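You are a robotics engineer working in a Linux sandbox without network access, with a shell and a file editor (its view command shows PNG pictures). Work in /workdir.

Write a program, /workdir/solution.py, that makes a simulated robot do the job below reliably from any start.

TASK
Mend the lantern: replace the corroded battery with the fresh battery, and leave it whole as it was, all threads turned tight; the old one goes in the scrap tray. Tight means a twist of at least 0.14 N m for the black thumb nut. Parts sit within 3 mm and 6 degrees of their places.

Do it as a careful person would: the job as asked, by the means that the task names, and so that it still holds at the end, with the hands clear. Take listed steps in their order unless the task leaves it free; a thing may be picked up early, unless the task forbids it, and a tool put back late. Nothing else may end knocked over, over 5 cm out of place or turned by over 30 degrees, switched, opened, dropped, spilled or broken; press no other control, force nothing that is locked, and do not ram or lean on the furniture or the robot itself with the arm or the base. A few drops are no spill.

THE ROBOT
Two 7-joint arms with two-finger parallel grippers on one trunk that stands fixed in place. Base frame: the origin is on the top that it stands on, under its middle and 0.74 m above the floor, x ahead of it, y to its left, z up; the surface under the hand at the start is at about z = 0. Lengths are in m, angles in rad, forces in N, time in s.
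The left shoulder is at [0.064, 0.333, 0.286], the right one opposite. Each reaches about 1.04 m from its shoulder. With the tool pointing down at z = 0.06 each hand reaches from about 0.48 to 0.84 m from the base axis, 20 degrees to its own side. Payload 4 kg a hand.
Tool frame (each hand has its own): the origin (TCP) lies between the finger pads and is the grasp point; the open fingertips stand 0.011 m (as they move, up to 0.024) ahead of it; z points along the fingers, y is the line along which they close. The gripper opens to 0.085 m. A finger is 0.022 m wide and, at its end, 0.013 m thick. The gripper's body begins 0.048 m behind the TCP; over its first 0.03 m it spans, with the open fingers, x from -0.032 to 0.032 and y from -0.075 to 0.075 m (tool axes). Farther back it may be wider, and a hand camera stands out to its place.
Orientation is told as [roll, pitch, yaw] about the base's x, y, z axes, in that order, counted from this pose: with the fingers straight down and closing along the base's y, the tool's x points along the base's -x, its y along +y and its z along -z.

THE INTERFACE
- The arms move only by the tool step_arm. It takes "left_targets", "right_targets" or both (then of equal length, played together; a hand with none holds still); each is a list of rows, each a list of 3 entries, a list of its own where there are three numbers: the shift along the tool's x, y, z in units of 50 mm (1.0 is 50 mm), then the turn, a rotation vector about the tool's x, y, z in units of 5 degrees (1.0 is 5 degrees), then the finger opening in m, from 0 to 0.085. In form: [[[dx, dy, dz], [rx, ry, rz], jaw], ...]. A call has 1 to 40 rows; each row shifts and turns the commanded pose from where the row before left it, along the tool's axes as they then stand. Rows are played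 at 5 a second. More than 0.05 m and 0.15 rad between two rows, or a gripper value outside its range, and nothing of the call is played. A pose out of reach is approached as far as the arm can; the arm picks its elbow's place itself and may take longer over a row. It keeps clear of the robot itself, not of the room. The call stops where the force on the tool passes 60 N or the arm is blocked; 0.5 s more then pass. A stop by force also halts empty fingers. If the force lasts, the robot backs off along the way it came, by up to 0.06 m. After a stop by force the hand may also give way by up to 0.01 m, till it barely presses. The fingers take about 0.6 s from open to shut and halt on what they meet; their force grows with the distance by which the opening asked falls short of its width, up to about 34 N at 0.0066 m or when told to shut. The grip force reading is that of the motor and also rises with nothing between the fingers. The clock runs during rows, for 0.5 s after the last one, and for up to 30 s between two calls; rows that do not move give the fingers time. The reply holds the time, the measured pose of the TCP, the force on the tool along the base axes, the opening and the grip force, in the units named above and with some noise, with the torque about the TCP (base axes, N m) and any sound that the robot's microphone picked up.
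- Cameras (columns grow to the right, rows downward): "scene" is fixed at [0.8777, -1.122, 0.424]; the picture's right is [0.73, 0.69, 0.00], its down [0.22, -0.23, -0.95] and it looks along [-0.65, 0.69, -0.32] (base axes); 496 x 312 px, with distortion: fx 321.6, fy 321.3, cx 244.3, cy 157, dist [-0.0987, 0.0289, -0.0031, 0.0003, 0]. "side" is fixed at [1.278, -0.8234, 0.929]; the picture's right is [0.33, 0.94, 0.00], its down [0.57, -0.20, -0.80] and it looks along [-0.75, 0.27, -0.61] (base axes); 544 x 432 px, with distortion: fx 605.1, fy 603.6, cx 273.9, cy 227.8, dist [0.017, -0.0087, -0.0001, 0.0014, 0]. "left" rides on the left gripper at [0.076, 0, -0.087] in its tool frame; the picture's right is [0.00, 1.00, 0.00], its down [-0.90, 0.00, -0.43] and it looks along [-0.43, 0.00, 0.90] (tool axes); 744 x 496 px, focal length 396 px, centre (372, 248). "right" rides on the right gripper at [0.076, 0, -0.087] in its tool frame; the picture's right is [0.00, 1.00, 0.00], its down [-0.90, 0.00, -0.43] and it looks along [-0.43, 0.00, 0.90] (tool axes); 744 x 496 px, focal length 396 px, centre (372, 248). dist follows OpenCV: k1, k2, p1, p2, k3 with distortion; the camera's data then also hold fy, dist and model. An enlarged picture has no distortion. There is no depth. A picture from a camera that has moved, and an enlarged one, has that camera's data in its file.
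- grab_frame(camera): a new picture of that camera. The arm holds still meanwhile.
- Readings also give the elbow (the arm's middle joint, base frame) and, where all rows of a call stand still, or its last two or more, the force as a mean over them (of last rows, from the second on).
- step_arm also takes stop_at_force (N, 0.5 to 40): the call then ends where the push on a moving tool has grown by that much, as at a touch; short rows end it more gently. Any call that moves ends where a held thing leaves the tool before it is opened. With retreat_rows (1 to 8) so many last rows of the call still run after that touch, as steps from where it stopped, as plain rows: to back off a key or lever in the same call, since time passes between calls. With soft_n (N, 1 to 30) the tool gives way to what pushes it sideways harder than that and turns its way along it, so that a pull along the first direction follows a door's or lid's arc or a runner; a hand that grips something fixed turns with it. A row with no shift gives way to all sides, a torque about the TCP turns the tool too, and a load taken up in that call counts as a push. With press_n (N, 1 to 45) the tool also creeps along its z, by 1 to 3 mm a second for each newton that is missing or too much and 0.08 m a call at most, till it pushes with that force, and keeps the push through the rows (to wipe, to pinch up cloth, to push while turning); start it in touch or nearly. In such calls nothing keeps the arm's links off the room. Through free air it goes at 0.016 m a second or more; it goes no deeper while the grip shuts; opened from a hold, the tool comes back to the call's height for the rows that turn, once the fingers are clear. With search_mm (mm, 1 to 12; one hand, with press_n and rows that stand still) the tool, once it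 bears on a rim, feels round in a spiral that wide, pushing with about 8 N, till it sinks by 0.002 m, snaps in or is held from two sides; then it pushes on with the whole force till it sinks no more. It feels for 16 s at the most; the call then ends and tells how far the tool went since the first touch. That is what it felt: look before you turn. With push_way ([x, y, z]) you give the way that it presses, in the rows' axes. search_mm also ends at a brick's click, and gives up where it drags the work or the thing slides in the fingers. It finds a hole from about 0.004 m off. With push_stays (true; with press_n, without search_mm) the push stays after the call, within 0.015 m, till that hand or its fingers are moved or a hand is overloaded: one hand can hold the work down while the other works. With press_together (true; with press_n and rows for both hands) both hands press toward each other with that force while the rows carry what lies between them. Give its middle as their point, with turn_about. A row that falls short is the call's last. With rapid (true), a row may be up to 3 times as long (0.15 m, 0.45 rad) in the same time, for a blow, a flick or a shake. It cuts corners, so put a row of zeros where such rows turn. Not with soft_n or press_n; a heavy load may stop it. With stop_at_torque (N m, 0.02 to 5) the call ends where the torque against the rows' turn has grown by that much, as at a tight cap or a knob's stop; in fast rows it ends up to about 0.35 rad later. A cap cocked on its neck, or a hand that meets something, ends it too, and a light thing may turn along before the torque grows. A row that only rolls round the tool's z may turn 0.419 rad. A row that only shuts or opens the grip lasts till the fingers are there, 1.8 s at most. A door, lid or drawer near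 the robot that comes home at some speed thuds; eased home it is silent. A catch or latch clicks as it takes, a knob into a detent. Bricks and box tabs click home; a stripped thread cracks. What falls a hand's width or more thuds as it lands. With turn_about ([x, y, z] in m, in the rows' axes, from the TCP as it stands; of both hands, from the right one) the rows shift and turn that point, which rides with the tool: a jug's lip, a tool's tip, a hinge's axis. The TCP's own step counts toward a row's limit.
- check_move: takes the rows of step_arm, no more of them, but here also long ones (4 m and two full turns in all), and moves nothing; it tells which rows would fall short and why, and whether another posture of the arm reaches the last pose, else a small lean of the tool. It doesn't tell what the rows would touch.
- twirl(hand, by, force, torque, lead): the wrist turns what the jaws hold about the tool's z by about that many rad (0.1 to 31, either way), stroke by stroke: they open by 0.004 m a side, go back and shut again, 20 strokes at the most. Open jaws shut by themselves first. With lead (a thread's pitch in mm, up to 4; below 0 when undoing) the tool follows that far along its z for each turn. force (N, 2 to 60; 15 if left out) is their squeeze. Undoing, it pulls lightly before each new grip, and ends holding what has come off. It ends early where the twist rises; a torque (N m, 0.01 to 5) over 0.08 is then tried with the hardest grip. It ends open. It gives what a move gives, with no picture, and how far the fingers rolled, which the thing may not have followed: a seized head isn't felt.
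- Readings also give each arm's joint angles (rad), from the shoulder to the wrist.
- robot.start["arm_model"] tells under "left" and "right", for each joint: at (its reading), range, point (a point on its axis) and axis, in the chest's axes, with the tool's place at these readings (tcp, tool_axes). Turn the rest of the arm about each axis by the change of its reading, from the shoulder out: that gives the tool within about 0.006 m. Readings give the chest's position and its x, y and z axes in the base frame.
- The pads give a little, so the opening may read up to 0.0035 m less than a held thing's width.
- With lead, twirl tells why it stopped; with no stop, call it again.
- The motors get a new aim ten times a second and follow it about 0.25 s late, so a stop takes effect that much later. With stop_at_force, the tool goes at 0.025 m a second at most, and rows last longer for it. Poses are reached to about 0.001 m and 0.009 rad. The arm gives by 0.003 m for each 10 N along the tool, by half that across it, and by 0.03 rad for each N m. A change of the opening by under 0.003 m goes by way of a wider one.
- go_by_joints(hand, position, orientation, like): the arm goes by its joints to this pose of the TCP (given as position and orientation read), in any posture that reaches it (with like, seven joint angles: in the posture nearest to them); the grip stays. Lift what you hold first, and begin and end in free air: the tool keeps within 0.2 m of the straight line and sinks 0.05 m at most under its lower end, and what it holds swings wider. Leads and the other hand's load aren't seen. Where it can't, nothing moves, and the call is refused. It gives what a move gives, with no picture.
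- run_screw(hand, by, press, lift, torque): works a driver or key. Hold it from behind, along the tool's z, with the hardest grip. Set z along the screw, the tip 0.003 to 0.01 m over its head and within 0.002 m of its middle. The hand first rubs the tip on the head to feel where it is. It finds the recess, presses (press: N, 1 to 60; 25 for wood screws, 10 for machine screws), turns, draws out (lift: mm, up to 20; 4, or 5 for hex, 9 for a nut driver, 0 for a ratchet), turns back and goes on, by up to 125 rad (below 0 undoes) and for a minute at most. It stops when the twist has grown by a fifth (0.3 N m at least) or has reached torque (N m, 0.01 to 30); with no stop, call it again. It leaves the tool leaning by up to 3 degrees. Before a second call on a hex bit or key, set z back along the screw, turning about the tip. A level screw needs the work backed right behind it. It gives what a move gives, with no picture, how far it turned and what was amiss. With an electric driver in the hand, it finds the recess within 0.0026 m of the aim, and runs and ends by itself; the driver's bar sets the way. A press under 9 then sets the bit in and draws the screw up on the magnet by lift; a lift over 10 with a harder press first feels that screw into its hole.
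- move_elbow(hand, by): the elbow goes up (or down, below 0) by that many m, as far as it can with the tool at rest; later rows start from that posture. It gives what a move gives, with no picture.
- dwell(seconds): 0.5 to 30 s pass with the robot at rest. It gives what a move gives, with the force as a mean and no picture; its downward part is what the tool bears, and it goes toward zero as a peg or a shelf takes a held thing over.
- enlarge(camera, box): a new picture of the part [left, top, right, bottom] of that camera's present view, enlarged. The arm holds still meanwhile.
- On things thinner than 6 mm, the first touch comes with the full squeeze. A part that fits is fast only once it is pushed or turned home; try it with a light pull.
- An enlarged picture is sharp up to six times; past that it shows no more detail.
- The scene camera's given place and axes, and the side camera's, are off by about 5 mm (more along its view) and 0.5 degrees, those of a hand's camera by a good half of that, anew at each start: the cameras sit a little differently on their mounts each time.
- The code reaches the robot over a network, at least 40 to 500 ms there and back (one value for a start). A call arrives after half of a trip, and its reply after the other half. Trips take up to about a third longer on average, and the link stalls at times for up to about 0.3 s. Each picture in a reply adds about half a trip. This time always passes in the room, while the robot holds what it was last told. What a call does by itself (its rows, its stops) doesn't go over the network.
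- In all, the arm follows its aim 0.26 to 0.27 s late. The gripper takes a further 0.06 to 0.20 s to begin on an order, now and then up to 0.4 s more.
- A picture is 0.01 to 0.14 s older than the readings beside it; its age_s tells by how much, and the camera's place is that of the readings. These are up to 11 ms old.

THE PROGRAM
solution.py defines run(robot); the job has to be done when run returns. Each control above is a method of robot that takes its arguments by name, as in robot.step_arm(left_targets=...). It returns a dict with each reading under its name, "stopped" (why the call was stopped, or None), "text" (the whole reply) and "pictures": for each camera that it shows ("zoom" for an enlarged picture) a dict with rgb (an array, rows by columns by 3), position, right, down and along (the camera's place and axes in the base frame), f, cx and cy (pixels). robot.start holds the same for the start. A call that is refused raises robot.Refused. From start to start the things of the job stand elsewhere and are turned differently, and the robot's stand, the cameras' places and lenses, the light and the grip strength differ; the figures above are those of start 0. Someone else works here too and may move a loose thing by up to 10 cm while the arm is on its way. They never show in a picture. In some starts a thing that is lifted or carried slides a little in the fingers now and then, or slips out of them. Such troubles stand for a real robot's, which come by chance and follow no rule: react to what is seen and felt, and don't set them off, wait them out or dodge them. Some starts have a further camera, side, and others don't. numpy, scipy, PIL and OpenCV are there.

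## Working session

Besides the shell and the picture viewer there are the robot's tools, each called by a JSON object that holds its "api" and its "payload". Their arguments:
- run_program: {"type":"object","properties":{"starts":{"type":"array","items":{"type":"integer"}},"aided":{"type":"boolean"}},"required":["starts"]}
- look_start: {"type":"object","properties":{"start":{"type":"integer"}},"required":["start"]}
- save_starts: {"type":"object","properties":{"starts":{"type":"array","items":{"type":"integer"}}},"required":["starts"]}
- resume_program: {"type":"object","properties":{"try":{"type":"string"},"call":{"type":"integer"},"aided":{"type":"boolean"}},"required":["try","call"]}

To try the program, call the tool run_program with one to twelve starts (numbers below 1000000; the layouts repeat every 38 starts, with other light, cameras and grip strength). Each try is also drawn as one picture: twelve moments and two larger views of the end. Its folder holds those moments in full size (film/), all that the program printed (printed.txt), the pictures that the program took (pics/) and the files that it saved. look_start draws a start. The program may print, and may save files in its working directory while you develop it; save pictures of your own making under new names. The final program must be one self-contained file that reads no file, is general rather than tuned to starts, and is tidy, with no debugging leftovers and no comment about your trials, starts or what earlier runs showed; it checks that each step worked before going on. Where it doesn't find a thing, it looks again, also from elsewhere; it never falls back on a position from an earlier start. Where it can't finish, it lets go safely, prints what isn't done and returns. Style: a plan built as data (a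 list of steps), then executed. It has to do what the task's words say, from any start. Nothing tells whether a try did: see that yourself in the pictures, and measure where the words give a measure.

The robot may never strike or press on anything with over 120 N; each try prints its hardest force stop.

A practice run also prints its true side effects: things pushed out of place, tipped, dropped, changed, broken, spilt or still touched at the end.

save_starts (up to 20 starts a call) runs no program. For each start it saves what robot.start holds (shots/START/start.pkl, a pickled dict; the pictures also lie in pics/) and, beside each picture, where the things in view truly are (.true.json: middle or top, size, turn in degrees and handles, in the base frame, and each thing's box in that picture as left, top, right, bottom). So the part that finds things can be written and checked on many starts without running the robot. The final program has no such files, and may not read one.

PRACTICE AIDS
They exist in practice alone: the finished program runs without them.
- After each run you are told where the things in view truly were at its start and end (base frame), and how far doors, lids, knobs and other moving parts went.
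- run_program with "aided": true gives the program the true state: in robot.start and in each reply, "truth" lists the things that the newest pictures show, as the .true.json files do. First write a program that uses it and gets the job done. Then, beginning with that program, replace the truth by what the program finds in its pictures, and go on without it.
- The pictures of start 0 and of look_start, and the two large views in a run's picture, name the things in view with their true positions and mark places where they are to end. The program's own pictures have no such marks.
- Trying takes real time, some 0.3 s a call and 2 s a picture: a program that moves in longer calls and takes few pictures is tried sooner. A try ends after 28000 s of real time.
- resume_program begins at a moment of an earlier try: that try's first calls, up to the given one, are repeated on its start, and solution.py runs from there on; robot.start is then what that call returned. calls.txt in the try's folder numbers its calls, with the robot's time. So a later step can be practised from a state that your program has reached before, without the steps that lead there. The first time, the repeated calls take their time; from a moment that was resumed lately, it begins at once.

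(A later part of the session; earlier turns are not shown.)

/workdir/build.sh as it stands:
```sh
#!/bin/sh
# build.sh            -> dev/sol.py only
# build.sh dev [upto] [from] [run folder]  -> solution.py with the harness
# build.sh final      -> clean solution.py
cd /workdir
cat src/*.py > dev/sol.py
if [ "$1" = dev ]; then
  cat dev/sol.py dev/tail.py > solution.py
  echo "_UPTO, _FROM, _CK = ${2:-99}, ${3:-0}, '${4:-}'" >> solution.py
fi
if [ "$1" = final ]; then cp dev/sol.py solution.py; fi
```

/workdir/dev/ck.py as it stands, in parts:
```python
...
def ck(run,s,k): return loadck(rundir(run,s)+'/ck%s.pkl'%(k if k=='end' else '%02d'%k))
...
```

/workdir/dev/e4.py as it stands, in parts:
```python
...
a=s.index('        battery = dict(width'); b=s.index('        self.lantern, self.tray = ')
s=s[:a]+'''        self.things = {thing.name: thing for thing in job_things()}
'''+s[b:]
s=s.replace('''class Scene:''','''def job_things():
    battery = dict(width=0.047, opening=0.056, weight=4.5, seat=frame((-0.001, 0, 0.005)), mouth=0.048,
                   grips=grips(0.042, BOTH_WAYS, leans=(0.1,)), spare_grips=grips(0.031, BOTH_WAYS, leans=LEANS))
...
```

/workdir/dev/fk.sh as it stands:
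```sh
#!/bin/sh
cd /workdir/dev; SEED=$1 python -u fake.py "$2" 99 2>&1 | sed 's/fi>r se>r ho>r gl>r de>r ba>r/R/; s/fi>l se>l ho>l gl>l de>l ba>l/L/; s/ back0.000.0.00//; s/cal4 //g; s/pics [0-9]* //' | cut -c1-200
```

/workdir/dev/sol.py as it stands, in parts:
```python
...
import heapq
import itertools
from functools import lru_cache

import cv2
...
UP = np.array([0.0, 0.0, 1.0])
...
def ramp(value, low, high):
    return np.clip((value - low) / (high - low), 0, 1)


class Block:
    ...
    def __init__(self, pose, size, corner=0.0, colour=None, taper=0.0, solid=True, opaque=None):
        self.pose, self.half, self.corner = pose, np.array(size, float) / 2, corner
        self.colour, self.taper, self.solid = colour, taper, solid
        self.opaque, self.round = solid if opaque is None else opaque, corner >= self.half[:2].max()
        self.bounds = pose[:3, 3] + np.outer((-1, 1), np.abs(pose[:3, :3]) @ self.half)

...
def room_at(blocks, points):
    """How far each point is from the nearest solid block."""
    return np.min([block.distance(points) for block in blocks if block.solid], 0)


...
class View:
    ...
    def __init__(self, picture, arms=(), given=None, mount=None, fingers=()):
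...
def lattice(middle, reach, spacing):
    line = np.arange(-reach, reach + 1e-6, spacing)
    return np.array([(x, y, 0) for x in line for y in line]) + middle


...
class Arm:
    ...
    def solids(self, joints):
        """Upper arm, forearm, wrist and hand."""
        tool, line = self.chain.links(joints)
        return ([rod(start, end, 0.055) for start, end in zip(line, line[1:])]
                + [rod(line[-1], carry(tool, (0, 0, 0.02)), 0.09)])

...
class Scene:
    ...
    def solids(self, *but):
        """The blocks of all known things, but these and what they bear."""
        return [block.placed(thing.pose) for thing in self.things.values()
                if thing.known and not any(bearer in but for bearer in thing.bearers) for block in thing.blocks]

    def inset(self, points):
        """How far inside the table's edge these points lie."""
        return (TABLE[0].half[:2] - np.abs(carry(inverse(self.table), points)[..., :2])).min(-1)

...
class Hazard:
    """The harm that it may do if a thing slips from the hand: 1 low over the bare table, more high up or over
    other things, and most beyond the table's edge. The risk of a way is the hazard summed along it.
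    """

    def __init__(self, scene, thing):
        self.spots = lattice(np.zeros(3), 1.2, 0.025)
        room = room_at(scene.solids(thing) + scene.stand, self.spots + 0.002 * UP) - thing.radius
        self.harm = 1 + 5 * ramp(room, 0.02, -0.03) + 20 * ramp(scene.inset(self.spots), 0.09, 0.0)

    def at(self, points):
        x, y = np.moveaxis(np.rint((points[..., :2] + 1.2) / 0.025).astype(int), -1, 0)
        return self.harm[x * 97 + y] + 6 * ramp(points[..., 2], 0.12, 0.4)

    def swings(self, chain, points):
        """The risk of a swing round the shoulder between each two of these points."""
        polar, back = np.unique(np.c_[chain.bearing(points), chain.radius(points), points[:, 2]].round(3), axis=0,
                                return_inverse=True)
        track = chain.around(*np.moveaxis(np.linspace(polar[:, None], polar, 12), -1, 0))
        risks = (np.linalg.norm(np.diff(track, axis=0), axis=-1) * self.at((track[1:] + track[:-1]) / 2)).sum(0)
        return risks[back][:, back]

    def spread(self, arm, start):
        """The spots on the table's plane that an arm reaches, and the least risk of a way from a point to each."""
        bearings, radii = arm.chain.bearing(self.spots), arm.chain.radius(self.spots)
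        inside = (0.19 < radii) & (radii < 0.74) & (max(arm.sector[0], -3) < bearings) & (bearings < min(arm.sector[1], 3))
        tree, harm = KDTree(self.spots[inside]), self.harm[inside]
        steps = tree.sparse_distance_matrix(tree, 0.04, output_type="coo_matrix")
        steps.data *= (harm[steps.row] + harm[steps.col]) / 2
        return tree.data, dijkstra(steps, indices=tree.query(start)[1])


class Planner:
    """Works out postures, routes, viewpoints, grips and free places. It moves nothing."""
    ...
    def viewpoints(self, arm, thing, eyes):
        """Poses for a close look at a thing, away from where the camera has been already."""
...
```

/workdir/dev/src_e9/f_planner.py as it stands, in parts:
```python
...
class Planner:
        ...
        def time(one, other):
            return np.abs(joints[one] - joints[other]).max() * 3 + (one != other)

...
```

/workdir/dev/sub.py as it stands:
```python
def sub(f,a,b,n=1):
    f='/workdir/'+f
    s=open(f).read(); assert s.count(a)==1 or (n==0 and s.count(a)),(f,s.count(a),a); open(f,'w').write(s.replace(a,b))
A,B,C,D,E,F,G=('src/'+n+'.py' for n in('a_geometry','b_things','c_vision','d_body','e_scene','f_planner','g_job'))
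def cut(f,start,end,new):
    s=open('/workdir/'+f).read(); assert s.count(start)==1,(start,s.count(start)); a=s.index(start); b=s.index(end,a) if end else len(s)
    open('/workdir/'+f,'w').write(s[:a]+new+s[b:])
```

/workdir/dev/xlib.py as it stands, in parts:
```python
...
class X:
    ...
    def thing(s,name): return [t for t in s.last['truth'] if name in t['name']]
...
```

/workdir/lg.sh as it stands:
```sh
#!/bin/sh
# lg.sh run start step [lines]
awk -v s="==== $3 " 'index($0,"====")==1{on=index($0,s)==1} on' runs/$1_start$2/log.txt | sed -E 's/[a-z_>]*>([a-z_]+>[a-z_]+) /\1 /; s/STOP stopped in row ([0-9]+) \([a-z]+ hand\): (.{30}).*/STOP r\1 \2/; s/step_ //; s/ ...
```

```bash
cd /workdir; time dev/fk.sh None "[]" >/dev/null 2>&1; cd dev; time python fake.py "list(range(38))" 4 2>&1 | sed -E 's/L[0-9.]+ off.* R[0-9]+ //; s/cal4 ?//g; s/pics [0-9]+ //' | sort -n | cut -c1-70 > o2.txt; grep -o "^[0-9]* \|W=. d[0-9.]* r[0-9.]*" o1.txt | paste - - | sort -n > o1s.txt; paste <(grep OK o2.txt) <(cut -f2 o1s.txt); grep -v OK o2.txt
```

```text
0 OK t=169 cpu 14 5 W=r d0.06 r0.28 	W=r d0.06 r0.28
1 OK t=181 cpu 13 5 W=r d0.08 r0.28 	33 
2 OK t=102 cpu 10 5 W=r d0.00 r0.30 	32 
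3 OK t=105 cpu 11 5 W=l d0.00 r0.32 	35 
4 OK t=176 cpu 12 5 W=r d0.09 r0.28 	34 
5 OK t=186 cpu 36 5 W=r d0.32 r0.54 	37 
6 OK t=181 cpu 14 6 lean0.35 W=r d0.12 r0.28 	36 
7 OK t=173 cpu 12 5 W=r d0.08 r0.28 	
8 OK t=180 cpu 12 5 W=r d0.06 r0.28 	30 
9 OK t=183 cpu 11 5 lean0.35 W=r d0.29 r0.28 	W=r d0.08 r0.28
10 OK t=174 cpu 11 5 lean0.35 W=r d0.12 r0.27 	W=r d0.00 r0.30
11 OK t=188 cpu 13 5 W=r d0.03 r0.32 	W=l d0.00 r0.32
12 OK t=190 cpu 14 5 W=r d0.06 r0.28 	W=r d0.09 r0.28
13 OK t=182 cpu 10 5 lean0.35 W=r d0.08 r0.27 	W=r d0.32 r0.54
14 OK t=205 cpu 12 5 W=r d0.34 r0.27 	W=r d0.12 r0.28
15 OK t=171 cpu 9 5 W=r d0.06 r0.27 	W=r d0.08 r0.28
16 OK t=182 cpu 14 5 lean0.35 W=r d0.18 r0.28 	W=r d0.06 r0.28
17 OK t=194 cpu 9 5 W=r d0.07 r0.27 	W=r d0.29 r0.28
18 OK t=173 cpu 10 5 W=r d0.08 r0.27 	W=r d0.12 r0.27
19 OK t=130 cpu 8 5 W=r d0.00 r0.45 	W=r d0.03 r0.32
20 OK t=167 cpu 8 5 lean0.35 W=r d0.10 r0.28 	W=r d0.06 r0.28
21 OK t=199 cpu 14 5 W=r d0.30 r0.49 	W=r d0.08 r0.27
22 OK t=178 cpu 9 5 lean0.35 W=r d0.13 r0.27 	W=r d0.34 r0.27
23 OK t=131 cpu 7 5 W=l d0.00 r0.43 	W=r d0.06 r0.27
24 OK t=116 cpu 7 5 W=r d0.00 r0.35 	W=r d0.18 r0.28
25 OK t=218 cpu 10 5 lean0.30 W=l d0.03 r0.50 	W=r d0.07 r0.27
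26 OK t=130 cpu 7 5 W=r d0.00 r0.41 	W=r d0.08 r0.27
27 OK t=196 cpu 11 5 lean0.60 W=r d0.30 r0.40 	W=r d0.00 r0.45
28 OK t=186 cpu 17 5 lean0.30 W=l d0.06 r0.54 	W=r d0.10 r0.28
29 OK t=184 cpu 11 6 W=r d0.06 r0.28 	W=r d0.31 r0.48
30 OK t=183 cpu 14 5 lean0.60 W=l d0.06 r0.53 	W=r d0.13 r0.27
31 OK t=257 cpu 26 10 lean0.60 W=r d0.14 r0.28 	W=l d0.00 r0.43
32 OK t=199 cpu 13 5 W=l d0.00 r0.47 	W=r d0.00 r0.35
33 OK t=219 cpu 20 5 lean0.60 W=l d0.14 r0.53 	W=l d0.03 r0.50
34 OK t=235 cpu 15 5 lean0.30 W=r d0.04 r0.47 	W=r d0.00 r0.41
35 OK t=204 cpu 14 6 lean0.35 W=r d0.10 r0.28 	W=r d0.30 r0.40
36 OK t=190 cpu 14 6 W=r d0.04 r0.29 	W=l d0.06 r0.54
37 OK t=174 cpu 8 5 W=r d0.14 r0.28 	W=r d0.06 r0.28
	31 
   31 find the things on it : the fresh battery is not to be seen
real	0m1.313s
user	0m1.029s
sys	0m0.195s

real	4m7.623s
user	7m55.432s
sys	0m0.689s
```

```bash
cd /workdir/dev; python - <<'EOF'
from sub import *
cut(F,'''    def __init__(self, scene, thing):
        self.spots''','''    def swings(self''','''    def __init__(self, scene, thing):
        self.spots = lattice(np.zeros(3), self.REACH, self.CELL)
        room = room_at(scene.solids(thing) + scene.stand, self.spots + 0.002 * UP) - thing.radius
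        self.harm = 1 + 5 * ramp(room, 0.02, -0.03) + 20 * ramp(scene.inset(self.spots), 0.09, 0.0)

    def at(self, points):
        x, y = np.moveaxis(np.rint((points[..., :2] + self.REACH) / self.CELL).astype(int), -1, 0)
        return self.harm.reshape(math.isqrt(len(self.harm)), -1)[x, y] + 6 * ramp(points[..., 2], 0.12, 0.4)

''')
sub(F,'''summed along it.
    """

''','''summed along it.
    """

    REACH, CELL = 1.2, 0.025

''')
sub(F,'''        inside = (0.19 < radii) & (radii < 0.74) & (max(arm.sector[0], -3) < bearings) & (bearings < min(arm.sector[1], 3))
''','''        least, most = np.clip(arm.sector, -3, 3)
        inside = (0.19 < radii) & (radii < 0.74) & (least < bearings) & (bearings < most)
''')
sub(F,"tree.sparse_distance_matrix(tree, 0.04,","tree.sparse_distance_matrix(tree, 1.5 * self.CELL,")
sub(A,"import itertools\n","import itertools\nimport math\n")
EOF
cd ..; awk 'length>120{print FILENAME": "FNR": "$0}' src/*.py; ./build.sh dev;  timeout 400 dev/fk.sh 2 "[21,34]" | cut -c1-150
```

```text
21 OK t=1394 cpu 51 L9.0 off0.00 edge0.00 hi0.9/0.0 R15 5 W=r d0.30 r0.49 R MOVED second nut(0.50,-0.53) 
34 OK t=1801 cpu 126 L13.1 off0.38 edge0.69 hi3.8/0.7 R44 5 lean0.30 W=r d0.04 r0.47 R co>r fr>l MOVED bar(-0.05,0.09) SLIDE bar r 0.05 lean0.30 
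```

{"api": "run_program", "payload": {"starts": [64,87,95,97,99,100,101,104,106,108,109,110], "aided": true}}

```text
start 64: the program ran to its end; ended at 2118 s after 697 calls; force stops 0; side effects: none; picture: runs/030_start64/film.png
truly, at the start (base frame, m): red lantern body middle [0.168, 0.067, 0.08], turned 64.0 degrees; fresh battery middle [0.106, 0.534, 0.024], turned -77.0 degrees; white lamp deck middle [0.168, 0.067, 0.101], turned 64.0 degrees; clear lantern globe middle [0.168, 0.067, 0.107], turned 64.0 degrees; red lantern hood middle [0.168, 0.067, 0.159], turned 64.0 degrees; black thumb nut middle [0.141, 0.009, 0.161], turned 64.0 degrees; black thumb nut middle [0.196, 0.124, 0.161], turned 64.0 degrees; scrap top [0.193, 0.303, 0.004], turned -88.0 degrees; scrap tray middle [0.193, 0.303, 0.016], turned -88.0 degrees
truly, at the end (base frame, m): red lantern body middle [0.167, 0.073, 0.08], turned 63.0 degrees; fresh battery middle [0.166, 0.073, 0.029], turned 63.0 degrees; yellow hold-down bar middle [0.153, 0.045, 0.059], turned 63.0 degrees; white lamp deck middle [0.167, 0.073, 0.101], turned 63.0 degrees; clear lantern globe middle [0.168, 0.074, 0.107], turned 108.0 degrees; red lantern hood middle [0.168, 0.073, 0.159], turned 63.0 degrees; black thumb nut middle [0.138, 0.016, 0.161], turned -68.0 degrees; black thumb nut middle [0.196, 0.13, 0.161], turned -148.0 degrees; corroded battery middle [0.196, 0.302, 0.028], turned -28.0 degrees; scrap top [0.193, 0.303, 0.004], turned -88.0 degrees
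To put in the fresh battery: the fresh battery has moved.
To put in the fresh battery: stopped (right hand): the held thing left the tool; the commanded pose is now the measured one.
The lantern is mended.
sim 2117 real 2779 cpu 143 calls 697 pics 144

start 87: the program ran to its end; ended at 1999 s after 658 calls; force stops 0; side effects: none; picture: runs/030_start87/film.png
truly, at the start (base frame, m): red lantern body middle [0.175, -0.017, 0.08], turned -179.0 degrees; fresh battery middle [0.11, 0.167, 0.024], turned 86.0 degrees; white lamp deck middle [0.175, -0.017, 0.101], turned -179.0 degrees; clear lantern globe middle [0.175, -0.017, 0.107], turned -179.0 degrees; red lantern hood middle [0.175, -0.017, 0.159], turned -179.0 degrees; black thumb nut middle [0.239, -0.015, 0.161], turned -179.0 degrees; black thumb nut middle [0.112, -0.018, 0.161], turned -179.0 degrees; scrap top [0.234, 0.349, 0.004], turned 76.0 degrees; scrap tray middle [0.234, 0.349, 0.016], turned 76.0 degrees
truly, at the end (base frame, m): red lantern body middle [0.174, -0.016, 0.08], turned -178.0 degrees; fresh battery middle [0.174, -0.016, 0.029], turned -178.0 degrees; white lamp deck middle [0.174, -0.016, 0.101], turned -179.0 degrees; clear lantern globe middle [0.174, -0.016, 0.107], turned 180.0 degrees; red lantern hood middle [0.174, -0.016, 0.159], turned -179.0 degrees; black thumb nut middle [0.238, -0.014, 0.161], turned 128.0 degrees; black thumb nut middle [0.11, -0.018, 0.161], turned 162.0 degrees; corroded battery middle [0.234, 0.349, 0.028], turned 106.0 degrees; scrap top [0.234, 0.349, 0.004], turned 76.0 degrees
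To put back the hood: the hood has moved.
The lantern is mended.
sim 1999 real 2735 cpu 140 calls 658 pics 141

start 95: the program ran to its end; ended at 2083 s after 701 calls; force stops 0; side effects: none; picture: runs/030_start95/film.png
truly, at the start (base frame, m): red lantern body middle [0.197, 0.097, 0.08], turned 87.0 degrees; fresh battery middle [0.181, 0.249, 0.024], turned -89.0 degrees; white lamp deck middle [0.197, 0.097, 0.101], turned 87.0 degrees; clear lantern globe middle [0.197, 0.097, 0.107], turned 87.0 degrees; red lantern hood middle [0.197, 0.097, 0.159], turned 87.0 degrees; black thumb nut middle [0.193, 0.034, 0.161], turned 87.0 degrees; black thumb nut middle [0.201, 0.161, 0.161], turned 87.0 degrees; scrap top [0.203, 0.49, 0.004], turned 105.0 degrees; scrap tray middle [0.203, 0.49, 0.016], turned 105.0 degrees
truly, at the end (base frame, m): red lantern body middle [0.2, 0.101, 0.08], turned 80.0 degrees; fresh battery middle [0.2, 0.101, 0.029], turned 80.0 degrees; white lamp deck middle [0.2, 0.101, 0.101], turned 81.0 degrees; clear lantern globe middle [0.2, 0.102, 0.107], turned 125.0 degrees; red lantern hood middle [0.2, 0.102, 0.159], turned 80.0 degrees; black thumb nut middle [0.189, 0.038, 0.161], turned -139.0 degrees; black thumb nut middle [0.211, 0.164, 0.161], turned -56.0 degrees; corroded battery middle [0.202, 0.489, 0.028], turned 45.0 degrees; scrap top [0.204, 0.49, 0.004], turned 105.0 degrees
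To find the things on it: the fresh battery is not to be seen.
To find the things on it: the fresh battery is not to be seen.
To screw on the first nut: the first nut has moved.
The lantern is mended.
sim 2083 real 2873 cpu 236 calls 701 pics 138

start 97: the program ran to its end; ended at 1904 s after 659 calls; force stops 0; side effects: none; picture: runs/030_start97/film.png
truly, at the start (base frame, m): red lantern body middle [0.239, -0.222, 0.08], turned -8.0 degrees; fresh battery middle [0.405, -0.381, 0.024], turned 31.0 degrees; white lamp deck middle [0.239, -0.222, 0.101], turned -8.0 degrees; clear lantern globe middle [0.239, -0.222, 0.107], turned -8.0 degrees; red lantern hood middle [0.239, -0.222, 0.159], turned -8.0 degrees; black thumb nut middle [0.176, -0.214, 0.161], turned -8.0 degrees; black thumb nut middle [0.302, -0.231, 0.161], turned -8.0 degrees; scrap top [0.298, -0.503, 0.004], turned -55.0 degrees; leaflet middle [0.322, 0.027, 0.133], turned -49.0 degrees; scrap tray middle [0.298, -0.503, 0.016], turned -55.0 degrees
truly, at the end (base frame, m): red lantern body middle [0.241, -0.221, 0.08], turned -8.0 degrees; fresh battery middle [0.241, -0.22, 0.029], turned -8.0 degrees; white lamp deck middle [0.241, -0.22, 0.101], turned -8.0 degrees; clear lantern globe middle [0.241, -0.22, 0.107], turned -9.0 degrees; red lantern hood middle [0.241, -0.22, 0.159], turned -8.0 degrees; black thumb nut middle [0.178, -0.212, 0.161], turned 144.0 degrees; black thumb nut middle [0.305, -0.23, 0.161], turned 167.0 degrees; corroded battery middle [0.299, -0.504, 0.028], turned 6.0 degrees; scrap top [0.298, -0.503, 0.004], turned -55.0 degrees; leaflet middle [0.322, 0.027, 0.133], turned -49.0 degrees
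To find the things on it: the leaflet is not to be seen.
The lantern is mended.
sim 1904 real 2760 cpu 165 calls 659 pics 135

start 99: the program ran to its end; ended at 1702 s after 583 calls; force stops 0; side effects: none; picture: runs/030_start99/film.png
truly, at the start (base frame, m): red lantern body middle [0.172, -0.087, 0.08], turned 130.0 degrees; fresh battery middle [0.014, -0.181, 0.024], turned 118.0 degrees; white lamp deck middle [0.172, -0.087, 0.101], turned 130.0 degrees; clear lantern globe middle [0.172, -0.087, 0.107], turned 130.0 degrees; red lantern hood middle [0.172, -0.087, 0.159], turned 130.0 degrees; black thumb nut middle [0.213, -0.136, 0.161], turned 130.0 degrees; black thumb nut middle [0.131, -0.038, 0.161], turned 130.0 degrees; scrap top [0.213, 0.134, 0.004], turned 62.0 degrees
truly, at the end (base frame, m): red lantern body middle [0.177, -0.09, 0.08], turned 126.0 degrees; fresh battery middle [0.177, -0.09, 0.029], turned 126.0 degrees; white lamp deck middle [0.177, -0.09, 0.101], turned 126.0 degrees; clear lantern globe middle [0.177, -0.09, 0.107], turned 131.0 degrees; red lantern hood middle [0.177, -0.09, 0.159], turned 126.0 degrees; black thumb nut middle [0.215, -0.141, 0.161], turned -49.0 degrees; black thumb nut middle [0.139, -0.038, 0.161], turned -30.0 degrees; corroded battery middle [0.213, 0.133, 0.028], turned 122.0 degrees; scrap top [0.213, 0.134, 0.004], turned 62.0 degrees
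To put in the fresh battery: the lantern has moved.
The lantern is mended.
sim 1702 real 2378 cpu 121 calls 583 pics 118

start 100: the program ran to its end; ended at 1868 s after 585 calls; force stops 0; side effects: none; picture: runs/030_start100/film.png
truly, at the start (base frame, m): red lantern body middle [0.182, -0.001, 0.08], turned 38.0 degrees; fresh battery middle [0.122, 0.175, 0.024], turned -90.0 degrees; white lamp deck middle [0.182, -0.001, 0.101], turned 38.0 degrees; clear lantern globe middle [0.182, -0.001, 0.107], turned 38.0 degrees; red lantern hood middle [0.182, -0.001, 0.159], turned 38.0 degrees; black thumb nut middle [0.132, -0.04, 0.161], turned 38.0 degrees; black thumb nut middle [0.233, 0.038, 0.161], turned 38.0 degrees; scrap top [0.254, 0.323, 0.004], turned 88.0 degrees; scrap tray middle [0.254, 0.323, 0.016], turned 88.0 degrees
truly, at the end (base frame, m): red lantern body middle [0.18, -0.001, 0.08], turned 38.0 degrees; fresh battery middle [0.181, -0.001, 0.029], turned 38.0 degrees; white lamp deck middle [0.181, -0.001, 0.101], turned 38.0 degrees; clear lantern globe middle [0.181, 0.001, 0.107], turned 82.0 degrees; red lantern hood middle [0.181, 0.0, 0.159], turned 38.0 degrees; black thumb nut middle [0.13, -0.04, 0.161], turned -114.0 degrees; black thumb nut middle [0.231, 0.038, 0.161], turned -94.0 degrees; corroded battery middle [0.255, 0.322, 0.028], turned -32.0 degrees; scrap top [0.254, 0.323, 0.004], turned 88.0 degrees
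The lantern is mended.
sim 1868 real 2462 cpu 113 calls 585 pics 120

start 101: the program ran to its end; ended at 2168 s after 701 calls; force stops 0; side effects: none; picture: runs/030_start101/film.png
truly, at the start (base frame, m): red lantern body middle [0.131, -0.184, 0.08], turned -67.0 degrees; fresh battery middle [-0.071, -0.186, 0.024], turned 138.0 degrees; white lamp deck middle [0.131, -0.184, 0.101], turned -67.0 degrees; clear lantern globe middle [0.131, -0.184, 0.107], turned -67.0 degrees; red lantern hood middle [0.131, -0.184, 0.159], turned -67.0 degrees; black thumb nut middle [0.107, -0.125, 0.161], turned -67.0 degrees; black thumb nut middle [0.156, -0.243, 0.161], turned -67.0 degrees; scrap top [0.202, -0.414, 0.004], turned -43.0 degrees; leaflet middle [0.343, -0.053, 0.133], turned -32.0 degrees; scrap tray middle [0.202, -0.414, 0.016], turned -43.0 degrees
truly, at the end (base frame, m): red lantern body middle [0.133, -0.184, 0.08], turned -67.0 degrees; fresh battery middle [0.133, -0.185, 0.029], turned -68.0 degrees; white lamp deck middle [0.133, -0.184, 0.101], turned -67.0 degrees; clear lantern globe middle [0.133, -0.184, 0.107], turned -68.0 degrees; red lantern hood middle [0.133, -0.185, 0.159], turned -68.0 degrees; black thumb nut middle [0.108, -0.125, 0.161], turned 128.0 degrees; black thumb nut middle [0.158, -0.243, 0.161], turned 126.0 degrees; corroded battery middle [0.203, -0.412, 0.028], turned 76.0 degrees; scrap top [0.202, -0.414, 0.004], turned -43.0 degrees; leaflet middle [0.343, -0.053, 0.133], turned -32.0 degrees
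To find the things on it: the leaflet is not to be seen.
The lantern is mended.
sim 2168 real 2973 cpu 203 calls 701 pics 140

start 104: the program ran to its end; ended at 2241 s after 738 calls; force stops 0; side effects: none; picture: runs/030_start104/film.png
truly, at the start (base frame, m): red lantern body middle [0.25, -0.242, 0.08], turned -40.0 degrees; fresh battery middle [0.424, -0.342, 0.024], turned 53.0 degrees; white lamp deck middle [0.25, -0.242, 0.101], turned -40.0 degrees; clear lantern globe middle [0.25, -0.242, 0.107], turned -40.0 degrees; red lantern hood middle [0.25, -0.242, 0.159], turned -40.0 degrees; black thumb nut middle [0.202, -0.2, 0.161], turned -40.0 degrees; black thumb nut middle [0.299, -0.283, 0.161], turned -40.0 degrees; scrap top [0.336, -0.557, 0.004], turned -35.0 degrees; leaflet middle [0.428, -0.074, 0.133], turned -40.0 degrees; scrap tray middle [0.336, -0.557, 0.016], turned -35.0 degrees
truly, at the end (base frame, m): red lantern body middle [0.25, -0.24, 0.08], turned -40.0 degrees; fresh battery middle [0.25, -0.241, 0.029], turned -39.0 degrees; white lamp deck middle [0.25, -0.24, 0.101], turned -40.0 degrees; clear lantern globe middle [0.25, -0.24, 0.107], turned -40.0 degrees; red lantern hood middle [0.251, -0.24, 0.159], turned -40.0 degrees; black thumb nut middle [0.201, -0.199, 0.161], turned -84.0 degrees; black thumb nut middle [0.299, -0.281, 0.161], turned -13.0 degrees; corroded battery middle [0.335, -0.559, 0.028], turned -95.0 degrees; scrap top [0.336, -0.557, 0.004], turned -35.0 degrees
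To take off the hood: the hood is not between the fingers.
To take off the hood: stopped (left hand): the held thing left the tool; the commanded pose is now the measured one.
To scrap the corroded battery: the fingers do not get round the corroded battery.
To scrap the corroded battery: the corroded battery has moved.
To scrap the corroded battery: the tray has moved.
The lantern is mended.
sim 2241 real 3013 cpu 203 calls 738 pics 156

start 106: the program ran to its end; ended at 2147 s after 768 calls; force stops 0; side effects: none; picture: runs/030_start106/film.png
truly, at the start (base frame, m): red lantern body middle [0.165, -0.246, 0.08], turned -44.0 degrees; fresh battery middle [0.374, -0.324, 0.024], turned -138.0 degrees; white lamp deck middle [0.165, -0.246, 0.101], turned -44.0 degrees; clear lantern globe middle [0.165, -0.246, 0.107], turned -44.0 degrees; red lantern hood middle [0.165, -0.246, 0.159], turned -44.0 degrees; black thumb nut middle [0.119, -0.202, 0.161], turned -44.0 degrees; black thumb nut middle [0.212, -0.291, 0.161], turned -44.0 degrees; scrap top [0.249, -0.482, 0.004], turned -84.0 degrees; leaflet middle [0.41, -0.073, 0.133], turned -44.0 degrees; scrap tray middle [0.249, -0.482, 0.016], turned -84.0 degrees
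truly, at the end (base frame, m): red lantern body middle [0.166, -0.247, 0.08], turned -44.0 degrees; fresh battery middle [0.166, -0.248, 0.029], turned -44.0 degrees; white lamp deck middle [0.165, -0.246, 0.101], turned -43.0 degrees; clear lantern globe middle [0.165, -0.247, 0.107], turned -88.0 degrees; red lantern hood middle [0.165, -0.247, 0.159], turned -43.0 degrees; black thumb nut middle [0.119, -0.203, 0.161], turned -91.0 degrees; black thumb nut middle [0.212, -0.291, 0.161], turned -79.0 degrees; corroded battery middle [0.248, -0.482, 0.028], turned -114.0 degrees; scrap top [0.249, -0.482, 0.004], turned -84.0 degrees
To see which way the battery lies: the lantern was not where it had been.
The lantern is mended.
sim 2147 real 2925 cpu 221 calls 768 pics 162

start 108: the program ran to its end; ended at 2067 s after 701 calls; force stops 0; side effects: none; picture: runs/030_start108/film.png
truly, at the start (base frame, m): red lantern body middle [0.149, -0.132, 0.08], turned 127.0 degrees; fresh battery middle [0.025, 0.098, 0.024], turned -4.0 degrees; white lamp deck middle [0.149, -0.132, 0.101], turned 127.0 degrees; clear lantern globe middle [0.149, -0.132, 0.107], turned 127.0 degrees; red lantern hood middle [0.149, -0.132, 0.159], turned 127.0 degrees; black thumb nut middle [0.187, -0.183, 0.161], turned 127.0 degrees; black thumb nut middle [0.11, -0.08, 0.161], turned 127.0 degrees; scrap top [0.218, 0.069, 0.004], turned 92.0 degrees
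truly, at the end (base frame, m): red lantern body middle [0.152, -0.133, 0.08], turned 127.0 degrees; fresh battery middle [0.152, -0.133, 0.029], turned 127.0 degrees; white lamp deck middle [0.152, -0.133, 0.101], turned 127.0 degrees; clear lantern globe middle [0.152, -0.134, 0.107], turned 81.0 degrees; red lantern hood middle [0.152, -0.134, 0.159], turned 127.0 degrees; black thumb nut middle [0.191, -0.185, 0.161], turned 5.0 degrees; black thumb nut middle [0.114, -0.082, 0.161], turned -50.0 degrees; corroded battery middle [0.217, 0.069, 0.028], turned 152.0 degrees; scrap top [0.218, 0.069, 0.004], turned 92.0 degrees
To screw on the first nut: the first nut has moved.
The lantern is mended.
sim 2067 real 2731 cpu 143 calls 701 pics 144

start 109: the program ran to its end; ended at 1776 s after 632 calls; force stops 0; side effects: none; picture: runs/030_start109/film.png
truly, at the start (base frame, m): red lantern body middle [0.199, -0.312, 0.08], turned 113.0 degrees; fresh battery middle [-0.019, -0.208, 0.024], turned 161.0 degrees; white lamp deck middle [0.199, -0.312, 0.101], turned 113.0 degrees; clear lantern globe middle [0.199, -0.312, 0.107], turned 113.0 degrees; red lantern hood middle [0.199, -0.312, 0.159], turned 113.0 degrees; black thumb nut middle [0.223, -0.371, 0.161], turned 113.0 degrees; black thumb nut middle [0.174, -0.253, 0.161], turned 113.0 degrees; scrap top [0.205, 0.136, 0.004], turned 89.0 degrees
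truly, at the end (base frame, m): red lantern body middle [0.197, -0.311, 0.08], turned 113.0 degrees; fresh battery middle [0.197, -0.312, 0.029], turned 113.0 degrees; white lamp deck middle [0.197, -0.312, 0.101], turned 113.0 degrees; clear lantern globe middle [0.197, -0.313, 0.107], turned -22.0 degrees; red lantern hood middle [0.196, -0.313, 0.159], turned 113.0 degrees; black thumb nut middle [0.222, -0.37, 0.161], turned 79.0 degrees; black thumb nut middle [0.172, -0.252, 0.161], turned 67.0 degrees; corroded battery middle [0.204, 0.137, 0.028], turned 149.0 degrees; scrap top [0.205, 0.136, 0.004], turned 89.0 degrees
The lantern is mended.
sim 1776 real 2502 cpu 132 calls 632 pics 129

start 110: the program ran to its end; ended at 2148 s after 719 calls; force stops 0; side effects: none; picture: runs/030_start110/film.png
truly, at the start (base frame, m): red lantern body middle [0.071, 0.156, 0.08], turned 60.0 degrees; fresh battery middle [-0.011, 0.591, 0.024], turned -94.0 degrees; white lamp deck middle [0.071, 0.156, 0.101], turned 60.0 degrees; clear lantern globe middle [0.071, 0.156, 0.107], turned 60.0 degrees; red lantern hood middle [0.071, 0.156, 0.159], turned 60.0 degrees; black thumb nut middle [0.039, 0.101, 0.161], turned 60.0 degrees; black thumb nut middle [0.104, 0.211, 0.161], turned 60.0 degrees; scrap top [0.14, 0.553, 0.004], turned 83.0 degrees; scrap tray middle [0.14, 0.553, 0.016], turned 83.0 degrees
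truly, at the end (base frame, m): red lantern body middle [0.072, 0.153, 0.08], turned 60.0 degrees; fresh battery middle [0.072, 0.153, 0.029], turned 60.0 degrees; white lamp deck middle [0.072, 0.153, 0.101], turned 60.0 degrees; clear lantern globe middle [0.072, 0.153, 0.107], turned 60.0 degrees; red lantern hood middle [0.071, 0.154, 0.159], turned 60.0 degrees; black thumb nut middle [0.04, 0.097, 0.161], turned 5.0 degrees; black thumb nut middle [0.104, 0.209, 0.161], turned -124.0 degrees; corroded battery middle [0.139, 0.551, 0.028], turned -97.0 degrees; scrap top [0.14, 0.553, 0.004], turned 83.0 degrees; scrap tray middle [0.14, 0.553, 0.016], turned 83.0 degrees
The lantern is mended.
sim 2148 real 2925 cpu 195 calls 719 pics 143
```

```bash
cd /workdir; cp -r src dev/src_e10; awk '/==== 6 /{on=1} /==== 7 /{on=0} on' runs/030_start104/log.txt | sed -E 's/[a-z_>]*>([a-z_]+>[a-z_]+) /\1 /; s/step_ //; s/go_by/J/' | grep -v grab_ | cut -c1-130 | tail -n +11 | head -60
```

```text
 189 t705 l take>reach_for (0.2284 -0.1800 0.1816) y2.45 w0.0406 F(0.0 -0.4 -0.4)
       sight lantern good 92/104 doubt 0.1 ERR(0.3 0.8 0.0) -0.3 tilt 0/0.0
       sight hood good 92/104 doubt 0.1 ERR(0.3 0.8 0.0) -0.3 tilt 0/0.0
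 191 t707 l reach_for>settle (0.2298 -0.1797 0.1831) y2.45 w0.0406 F(-1.2 -0.5 1.1)
 192 t708 l reach_for>settle (0.2310 -0.1804 0.1833) y2.45 w0.0406 F(-0.7 -0.3 -0.5)
 193 t710 l reach_for>settle (0.2309 -0.1804 0.1832) y2.45 w0.0406 F(-0.6 -0.3 0.5)
 194 t711 l take>grip (0.2309 -0.1803 0.1832) y2.45 w0.0139 F(0.1 -0.0 0.1)
 195 t713 l pick_up>take (0.2302 -0.1812 0.2017) y2.45 w0.0139 F(0.1 -0.2 -1.2)
 196 t716 l take>go (0.2304 -0.1796 0.2835) y2.45 w0.0139 F(0.2 -0.5 -0.6)
       held hood True good 46/53 doubt 0.1 ERR(0.3 -0.3 0.7) -0.4 tilt 0/0.2 in hand [-0.5 -0.1 45.8]
 198 t722 J l move>swing (0.1994 -0.0868 0.2357) y2.64 w0.0139 F(-0.7 0.3 -1.4) cpu3.6
 199 t725 J l move>swing (0.0650 0.1303 0.2358) y3.10 w0.0139 F(0.1 0.8 -1.3)
 200 t727 J l move>swing (-0.0477 0.1616 0.1455) y2.50 w0.0139 F(0.7 -0.8 -0.8)
 201 t729 J l move>swing (-0.1379 0.1620 0.1455) y2.20 w0.0139 F(-0.5 -0.7 -1.7)
 202 t732 J l move>swing (-0.3004 0.0246 0.1503) y2.30 w0.0046 F(-0.4 -0.1 0.4) | heard: thud
!!!! TROUBLE the hood is not between the fingers [('take_off', 1783), ('set_aside', 1634), ('put', 1617), ('check_grip', 1515)]
 203 t733 J l move>swing (-0.3001 0.0246 0.1497) y2.31 w0.0046 F(0.0 0.6 0.0) STOP stopped (left hand): the held thing left the to
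 204 t737 J l move>swing (-0.2303 0.0249 0.1350) y1.51 w0.0046 F(-0.1 -0.7 0.5)
 206 t741 J l move>swing (-0.3005 0.0950 0.1346) y0.58 w0.0046 F(-0.1 -0.4 0.6)
==== 6 take off the hood (call 207)
```

```bash
cd /workdir; ./lg.sh 030 104 11 90 | cut -c1-125 | grep -v "J [lr] move" | head -75
```

```text
==== 11 scrap the corroded battery (call 277)
       sight tray good 67/68 doubt 0.1 ERR(-0.6 2.6 -0.0) 0.6 tilt 0/0.0
       sight lantern good 123/137 doubt 0.2 ERR(-0.4 0.0 0.0) -0.4 tilt 0/0.0
       sight corroded battery good 67/67 doubt 0.2 ERR(-1.3 -0.3 0.0) -0.3 tilt 0/0.0
 285 t930 l reach_for>grip (0.2306 -0.1802 0.2499) y2.45 w0.0565 F(0.0 -0.0 0.0)
 286 t937 l take>reach_for (0.2306 -0.1810 0.0924) y2.45 w0.0565 F(0.7 -0.2 -0.2)
       sight lantern good 84/107 doubt 0.1 ERR(-0.0 1.1 0.0) -0.5 tilt 0/0.0
       sight corroded battery good 63/68 doubt 0.1 ERR(-1.0 0.9 0.0) -0.3 tilt 0/0.0
 288 t939 l reach_for>settle (0.2310 -0.1789 0.0914) y2.45 w0.0565 F(0.2 -0.8 -0.5)
 289 t941 l take>reach_for (0.2303 -0.1789 0.0585) y2.46 w0.0565 F(-0.5 -0.2 -0.2)
       sight lantern good 66/92 doubt 0.1 ERR(-0.1 0.9 0.0) -0.6 tilt 0/0.0
       sight corroded battery good 51/61 doubt 0.1 ERR(-1.0 0.7 0.0) -0.4 tilt 0/0.0
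 291 t943 l take>grip (0.2303 -0.1791 0.0589) y2.46 w0.0473 F(0.2 -0.3 0.2)
 292 t946 l pick_up>take (0.2303 -0.1786 0.1068) y2.46 w0.0473 F(-1.1 -0.5 -4.8)
 293 t950 l take>go (0.2309 -0.1791 0.2506) y2.46 w0.0467 F(-0.4 0.0 -4.3)
       held corroded battery True good 105/107 doubt 0.2 ERR(-0.5 0.9 0.8) -0.4 tilt 0/0.3 in hand [ 4.7 -0.3 53.7]
       held corroded battery True good 105/107 doubt 0.2 ERR(-0.7 -1.2 0.3) 0.3 tilt 0/0.2 in hand [ 4.6 -0.3 53.9]
 300 t973 l set_down>go (-0.2243 0.1521 0.0825) y-1.64 w0.0467 F(-0.2 0.6 -5.0)
 301 t977 l set_down>touch (-0.2246 0.1513 0.0542) y-1.64 w0.0467 F(0.4 -1.5 -4.1) STOP r17 the force on the tool changed 
 302 t978 l release>grip (-0.2251 0.1506 0.0543) y-1.64 w0.0563 F(-0.1 0.2 -0.3)
 303 t981 l release>go (-0.2245 0.1512 0.0941) y-1.64 w0.0563 F(-0.7 0.5 -0.5)
 304 t983 l release>go (-0.2255 0.1510 0.1549) y-1.64 w0.0563 F(-0.1 -0.4 0.3)
 305 t991 l move>grip (-0.2254 0.1511 0.1547) y-1.64 w0.0443 F(-0.0 0.1 0.0) cpu6.9
       sight corroded battery good 73/82 doubt 0.2 ERR(0.1 -3.8 -0.0) 0.4 tilt 0/0.0
 317 t1027 r reach_for>grip (-0.2259 0.1439 0.1503) y-1.64 w0.0555 F(0.0 -0.2 0.1)
 318 t1030 r take>reach_for (-0.2252 0.1419 0.0857) y-1.64 w0.0555 F(-0.4 0.3 0.7)
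       search corroded battery None 
       sight corroded battery BAD 19/108 doubt 30.0 ERR(-54.9 8.2 -0.0) 0.4 tilt 0/0.0
!!!! TROUBLE the fingers do not get round the corroded battery [('scrap', 1792), ('bring', 1645), ('pick_up', 1572), ('take',
 320 t1035 r recover>lift_clear (-0.2251 0.1411 0.1506) y-1.63 w0.0555 F(-0.2 0.0 0.4)
==== 11 scrap the corroded battery (call 320)
 321 t1038 r move>grip (-0.2251 0.1411 0.1504) y-1.63 w0.0436 F(-0.1 -0.2 0.1) cpu1.4
       sight tray good 65/67 doubt 0.1 ERR(-1.5 -3.5 -0.0) 0.4 tilt 0/0.0
       search corroded battery None 
       sight corroded battery BAD 17/85 doubt 30.0 ERR(-54.9 8.2 -0.0) 0.4 tilt 0/0.0
       search corroded battery None 
       sight corroded battery BAD 23/85 doubt 0.3 ERR(-54.9 8.2 -0.0) 0.4 tilt 0/0.0
       search corroded battery good 59/75 doubt 0.2 ERR(-0.2 -1.7 -0.0) -0.1 tilt 0/0.0
       sight corroded battery good 59/75 doubt 0.2 ERR(-0.2 -1.7 -0.0) -0.1 tilt 0/0.0
!!!! TROUBLE the corroded battery has moved [('scrap', 1792), ('bring', 1645), ('pick_up', 1572), ('take', 1524), ('reach_for
==== 11 scrap the corroded battery (call 346)
       sight tray good 70/71 doubt 0.1 ERR(-0.5 2.5 -0.0) 0.6 tilt 0/0.0
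       sight corroded battery good 72/86 doubt 0.3 ERR(-0.1 4.1 -0.0) 0.0 tilt 0/0.0
```

```bash
cd /workdir; ./lg.sh 030 104 11 200 | cut -c1-125 | awk '/call 346/{on=1} on' | grep -v "J [lr] move" | tail -n +9 | head -30; echo; grep -B7 -A12 "TROUBLE" runs/030_start99/log.txt | sed -E 's/[a-z_>]*>([a-z_]+>[a-z_]+) /\1 /; s/step_ //; s/go_by/J/' | cut -c1-140; echo;  ./lg.sh 030 106 9 60 | cut -c1-125 | grep -v "J [lr] move"
```

```text
 363 t1186 r take>reach_for (-0.1725 0.1378 0.0419) y1.50 w0.0557 F(0.0 0.6 0.3)
       search corroded battery None 
       sight corroded battery good 66/84 doubt 0.1 ERR(-1.0 4.2 -0.0) 0.3 tilt 0/0.0
 365 t1188 r reach_for>settle (-0.1720 0.1357 0.0409) y1.50 w0.0557 F(-0.4 -0.8 -0.5)
 366 t1189 r reach_for>settle (-0.1711 0.1364 0.0405) y1.51 w0.0557 F(0.4 0.2 -0.5)
 367 t1191 r take>grip (-0.1711 0.1364 0.0404) y1.51 w0.0471 F(0.4 0.2 0.3)
 368 t1194 r take>go (-0.1707 0.1356 0.1501) y1.51 w0.0471 F(0.2 0.2 -4.3)
       held corroded battery True good 56/76 doubt 0.5 ERR(0.8 4.4 1.3) 0.6 tilt 0/0.3 in hand [16.9  0.  36.7]
       held corroded battery True good 62/77 doubt 0.5 ERR(-0.8 -4.1 1.0) 0.5 tilt 0/0.3 in hand [16.9  0.  36.7]
       confirm good 26/29 doubt 0.3 [ 2.9 -4.8  0.  -0.   0.  -0.7]
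!!!! TROUBLE the tray has moved [('scrap', 1792), ('bring', 1654), ('put', 1620), ('confirm', 929)]
==== 11 scrap the corroded battery (call 375)
       sight tray good 44/48 doubt 0.2 ERR(-1.5 -3.2 -0.0) 0.7 tilt 0/0.0
       held corroded battery True good 68/75 doubt 0.5 ERR(0.0 -3.1 5.7) 1.0 tilt 3/3.4 in hand [17.7  0.  38.1]
       confirm good 25/27 doubt 0.2 [ 1.1  1.1  0.  -0.   0.  -1.5]
 380 t1232 r set_down>go (0.3337 -0.5559 0.0758) y-1.65 w0.0469 F(-1.1 0.1 -4.9)
 381 t1236 r set_down>touch (0.3355 -0.5559 0.0484) y-1.65 w0.0469 F(-0.7 0.5 -3.4) STOP r17 the force on the tool changed 
 382 t1238 r release>grip (0.3348 -0.5563 0.0485) y-1.65 w0.0563 F(0.1 -0.1 -0.7)
 383 t1240 r release>go (0.3352 -0.5561 0.0885) y-1.65 w0.0563 F(0.3 -0.5 -0.3)
 384 t1243 r release>go (0.3349 -0.5556 0.1505) y-1.65 w0.0563 F(0.4 -0.4 0.6)
 385 t1244 r move>grip (0.3348 -0.5555 0.1501) y-1.65 w0.0445 F(0.3 -0.1 -0.2)
       sight tray good 130/150 doubt 0.1 ERR(-2.7 -3.3 -0.0) 0.6 tilt 0/0.0
       sight corroded battery good 80/84 doubt 0.2 ERR(0.1 -3.1 -0.0) 0.6 tilt 0/0.0

 296 t890 grab_ l sight_held>view pic58
       held fresh battery True good 93/104 doubt 0.2 ERR(1.0 -0.7 0.7) -0.5 tilt 0/0.1 in hand [ 4.7  0.  53.7]
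       confirm good 34/34 doubt 0.3 [-3.6  0.8 -0.  -0.  -0.  -2.8]
 297 t897 l insert>go (0.1732 -0.0879 0.1129) y-0.87 w0.0467 F(0.3 -0.2 -3.8)
 298 t897 grab_ l sight_held>view pic59
       held fresh battery True good 87/105 doubt 0.3 ERR(0.6 -0.1 0.4) 0.4 tilt 0/0.1 in hand [ 5.1  0.  53.3]
       confirm good 35/40 doubt 0.2 [-4.6  0.3  0.   0.   0.  -1.4]
!!!! TROUBLE the lantern has moved [('put_in', 1800), ('bring', 1654), ('put', 1626), ('insert', 1592), ('confirm', 929)]
 299 t903 l recover>lift_clear (0.1734 -0.0889 0.2504) y-0.87 w0.0467 F(-0.1 -0.4 -4.9)
==== 12 put in the fresh battery (call 299)
 300 t906 J l move>swing (0.1889 0.0153 0.2441) y-0.29 w0.0467 F(0.5 0.1 -5.6) cpu1.3
 301 t908 J l move>swing (0.1740 0.0520 0.1876) y-0.14 w0.0467 F(-0.5 0.5 -5.1)
 302 t908 grab_ l close_views>view pic60
       search lantern good 45/59 doubt 0.4 ERR(0.3 -0.4 0.0) 0.3F tilt 0/0.0
       sight lantern good 46/59 doubt 0.3 ERR(0.2 -0.3 0.0) 0.4F tilt 0/0.0
 303 t910 J l move>swing (0.1892 0.0152 0.2431) y-0.29 w0.0467 F(0.2 0.2 -5.1)
 304 t912 J l move>swing (0.1731 -0.0877 0.2501) y-0.87 w0.0467 F(0.5 0.2 -4.6)
 305 t912 grab_ l sight_held>view pic61
       held fresh battery True good 94/104 doubt 0.2 ERR(0.8 -0.6 0.3) 0.4 tilt 0/0.5 in hand [ 4.6  0.  53.6]
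       confirm good 33/33 doubt 0.3 [-1.6  0.2 -0.  -0.  -0.  -1.1]

==== 9 see which way the battery lies (call 258)
       search lantern good 90/104 doubt 0.3 ERR(-1.4 0.6 -0.0) 0.1 tilt 0/0.0
       search lantern good 43/50 doubt 0.6 ERR(0.3 1.1 -0.0) 0.4 tilt 0/0.0
       search lantern None 
       search lantern good 81/90 doubt 0.3 ERR(-0.6 -0.3 -0.0) -0.5 tilt 0/0.0
       search lantern good 75/91 doubt 0.3 ERR(-0.4 2.0 0.0) 0.8 tilt 0/0.0
       search lantern good 90/100 doubt 0.3 ERR(-0.7 -1.4 0.0) -0.4 tilt 0/0.0
!!!! TROUBLE the lantern was not where it had been [('find_contacts', 1475), ('look_at', 1447)]
==== 9 see which way the battery lies (call 287)
       sight lantern good 148/168 doubt 0.1 ERR(-0.8 0.4 0.0) -0.0 tilt 0/0.0
```

```bash
cd /workdir; grep -h "search fresh" runs/030_start95/log.txt | sort | uniq -c; awk '/==== 11 /{on=1} /==== 12 /{on=0} on' runs/030_start104/log.txt | grep -c calibrate; cd dev; python - <<'EOF'
from ck import *
j=ck(30,106,9); p=j.planner; arm=p.worker; L=j.lantern
print(arm.side,arm.pose[:3,3],arm.joints,arm.width,arm.jaw)
import sol
old=sol.Planner.route
def route(s,a,g,now=False):
    t=time.time(); r=old(s,a,g,now); print('route',g[:3,3],r and [x[0][:3,3].round(2) for x in r],'%.1f'%(time.time()-t)); return r
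sol.Planner.route=route
for sh,pose in itertools.islice(p.viewpoints(arm,L,[]),2): print(sh,pose[:3,3])
j=ck(30,104,11); p=j.planner; print([a.mount is None for a in j.scene.arms])
j=ck(30,104,12); p=j.planner; print([a.mount is None for a in j.scene.arms])
EOF
```

```text
     13        search fresh battery None 
      1        search fresh battery good 49/50 doubt 0.3 ERR(-0.7 1.1 -0.0) 0.1 tilt 0/0.0
16
left [-0.1    0.1    0.162] [ 2.072  0.159 -0.12   2.234  0.031  0.747 -0.035] 0.0437 0.044
route [ 0.257 -0.186  0.188] None 0.2
route [ 0.187 -0.116  0.188] None 0.2
route [ 0.187 -0.186  0.188] None 0.2
route [ 0.257 -0.186  0.268] None 0.2
route [ 0.187 -0.116  0.268] None 0.3
route [ 0.187 -0.186  0.268] None 0.2
route [ 0.187 -0.186  0.268] None 0.2
route [ 0.257 -0.256  0.268] None 0.2
[False, True]
[False, True]
```

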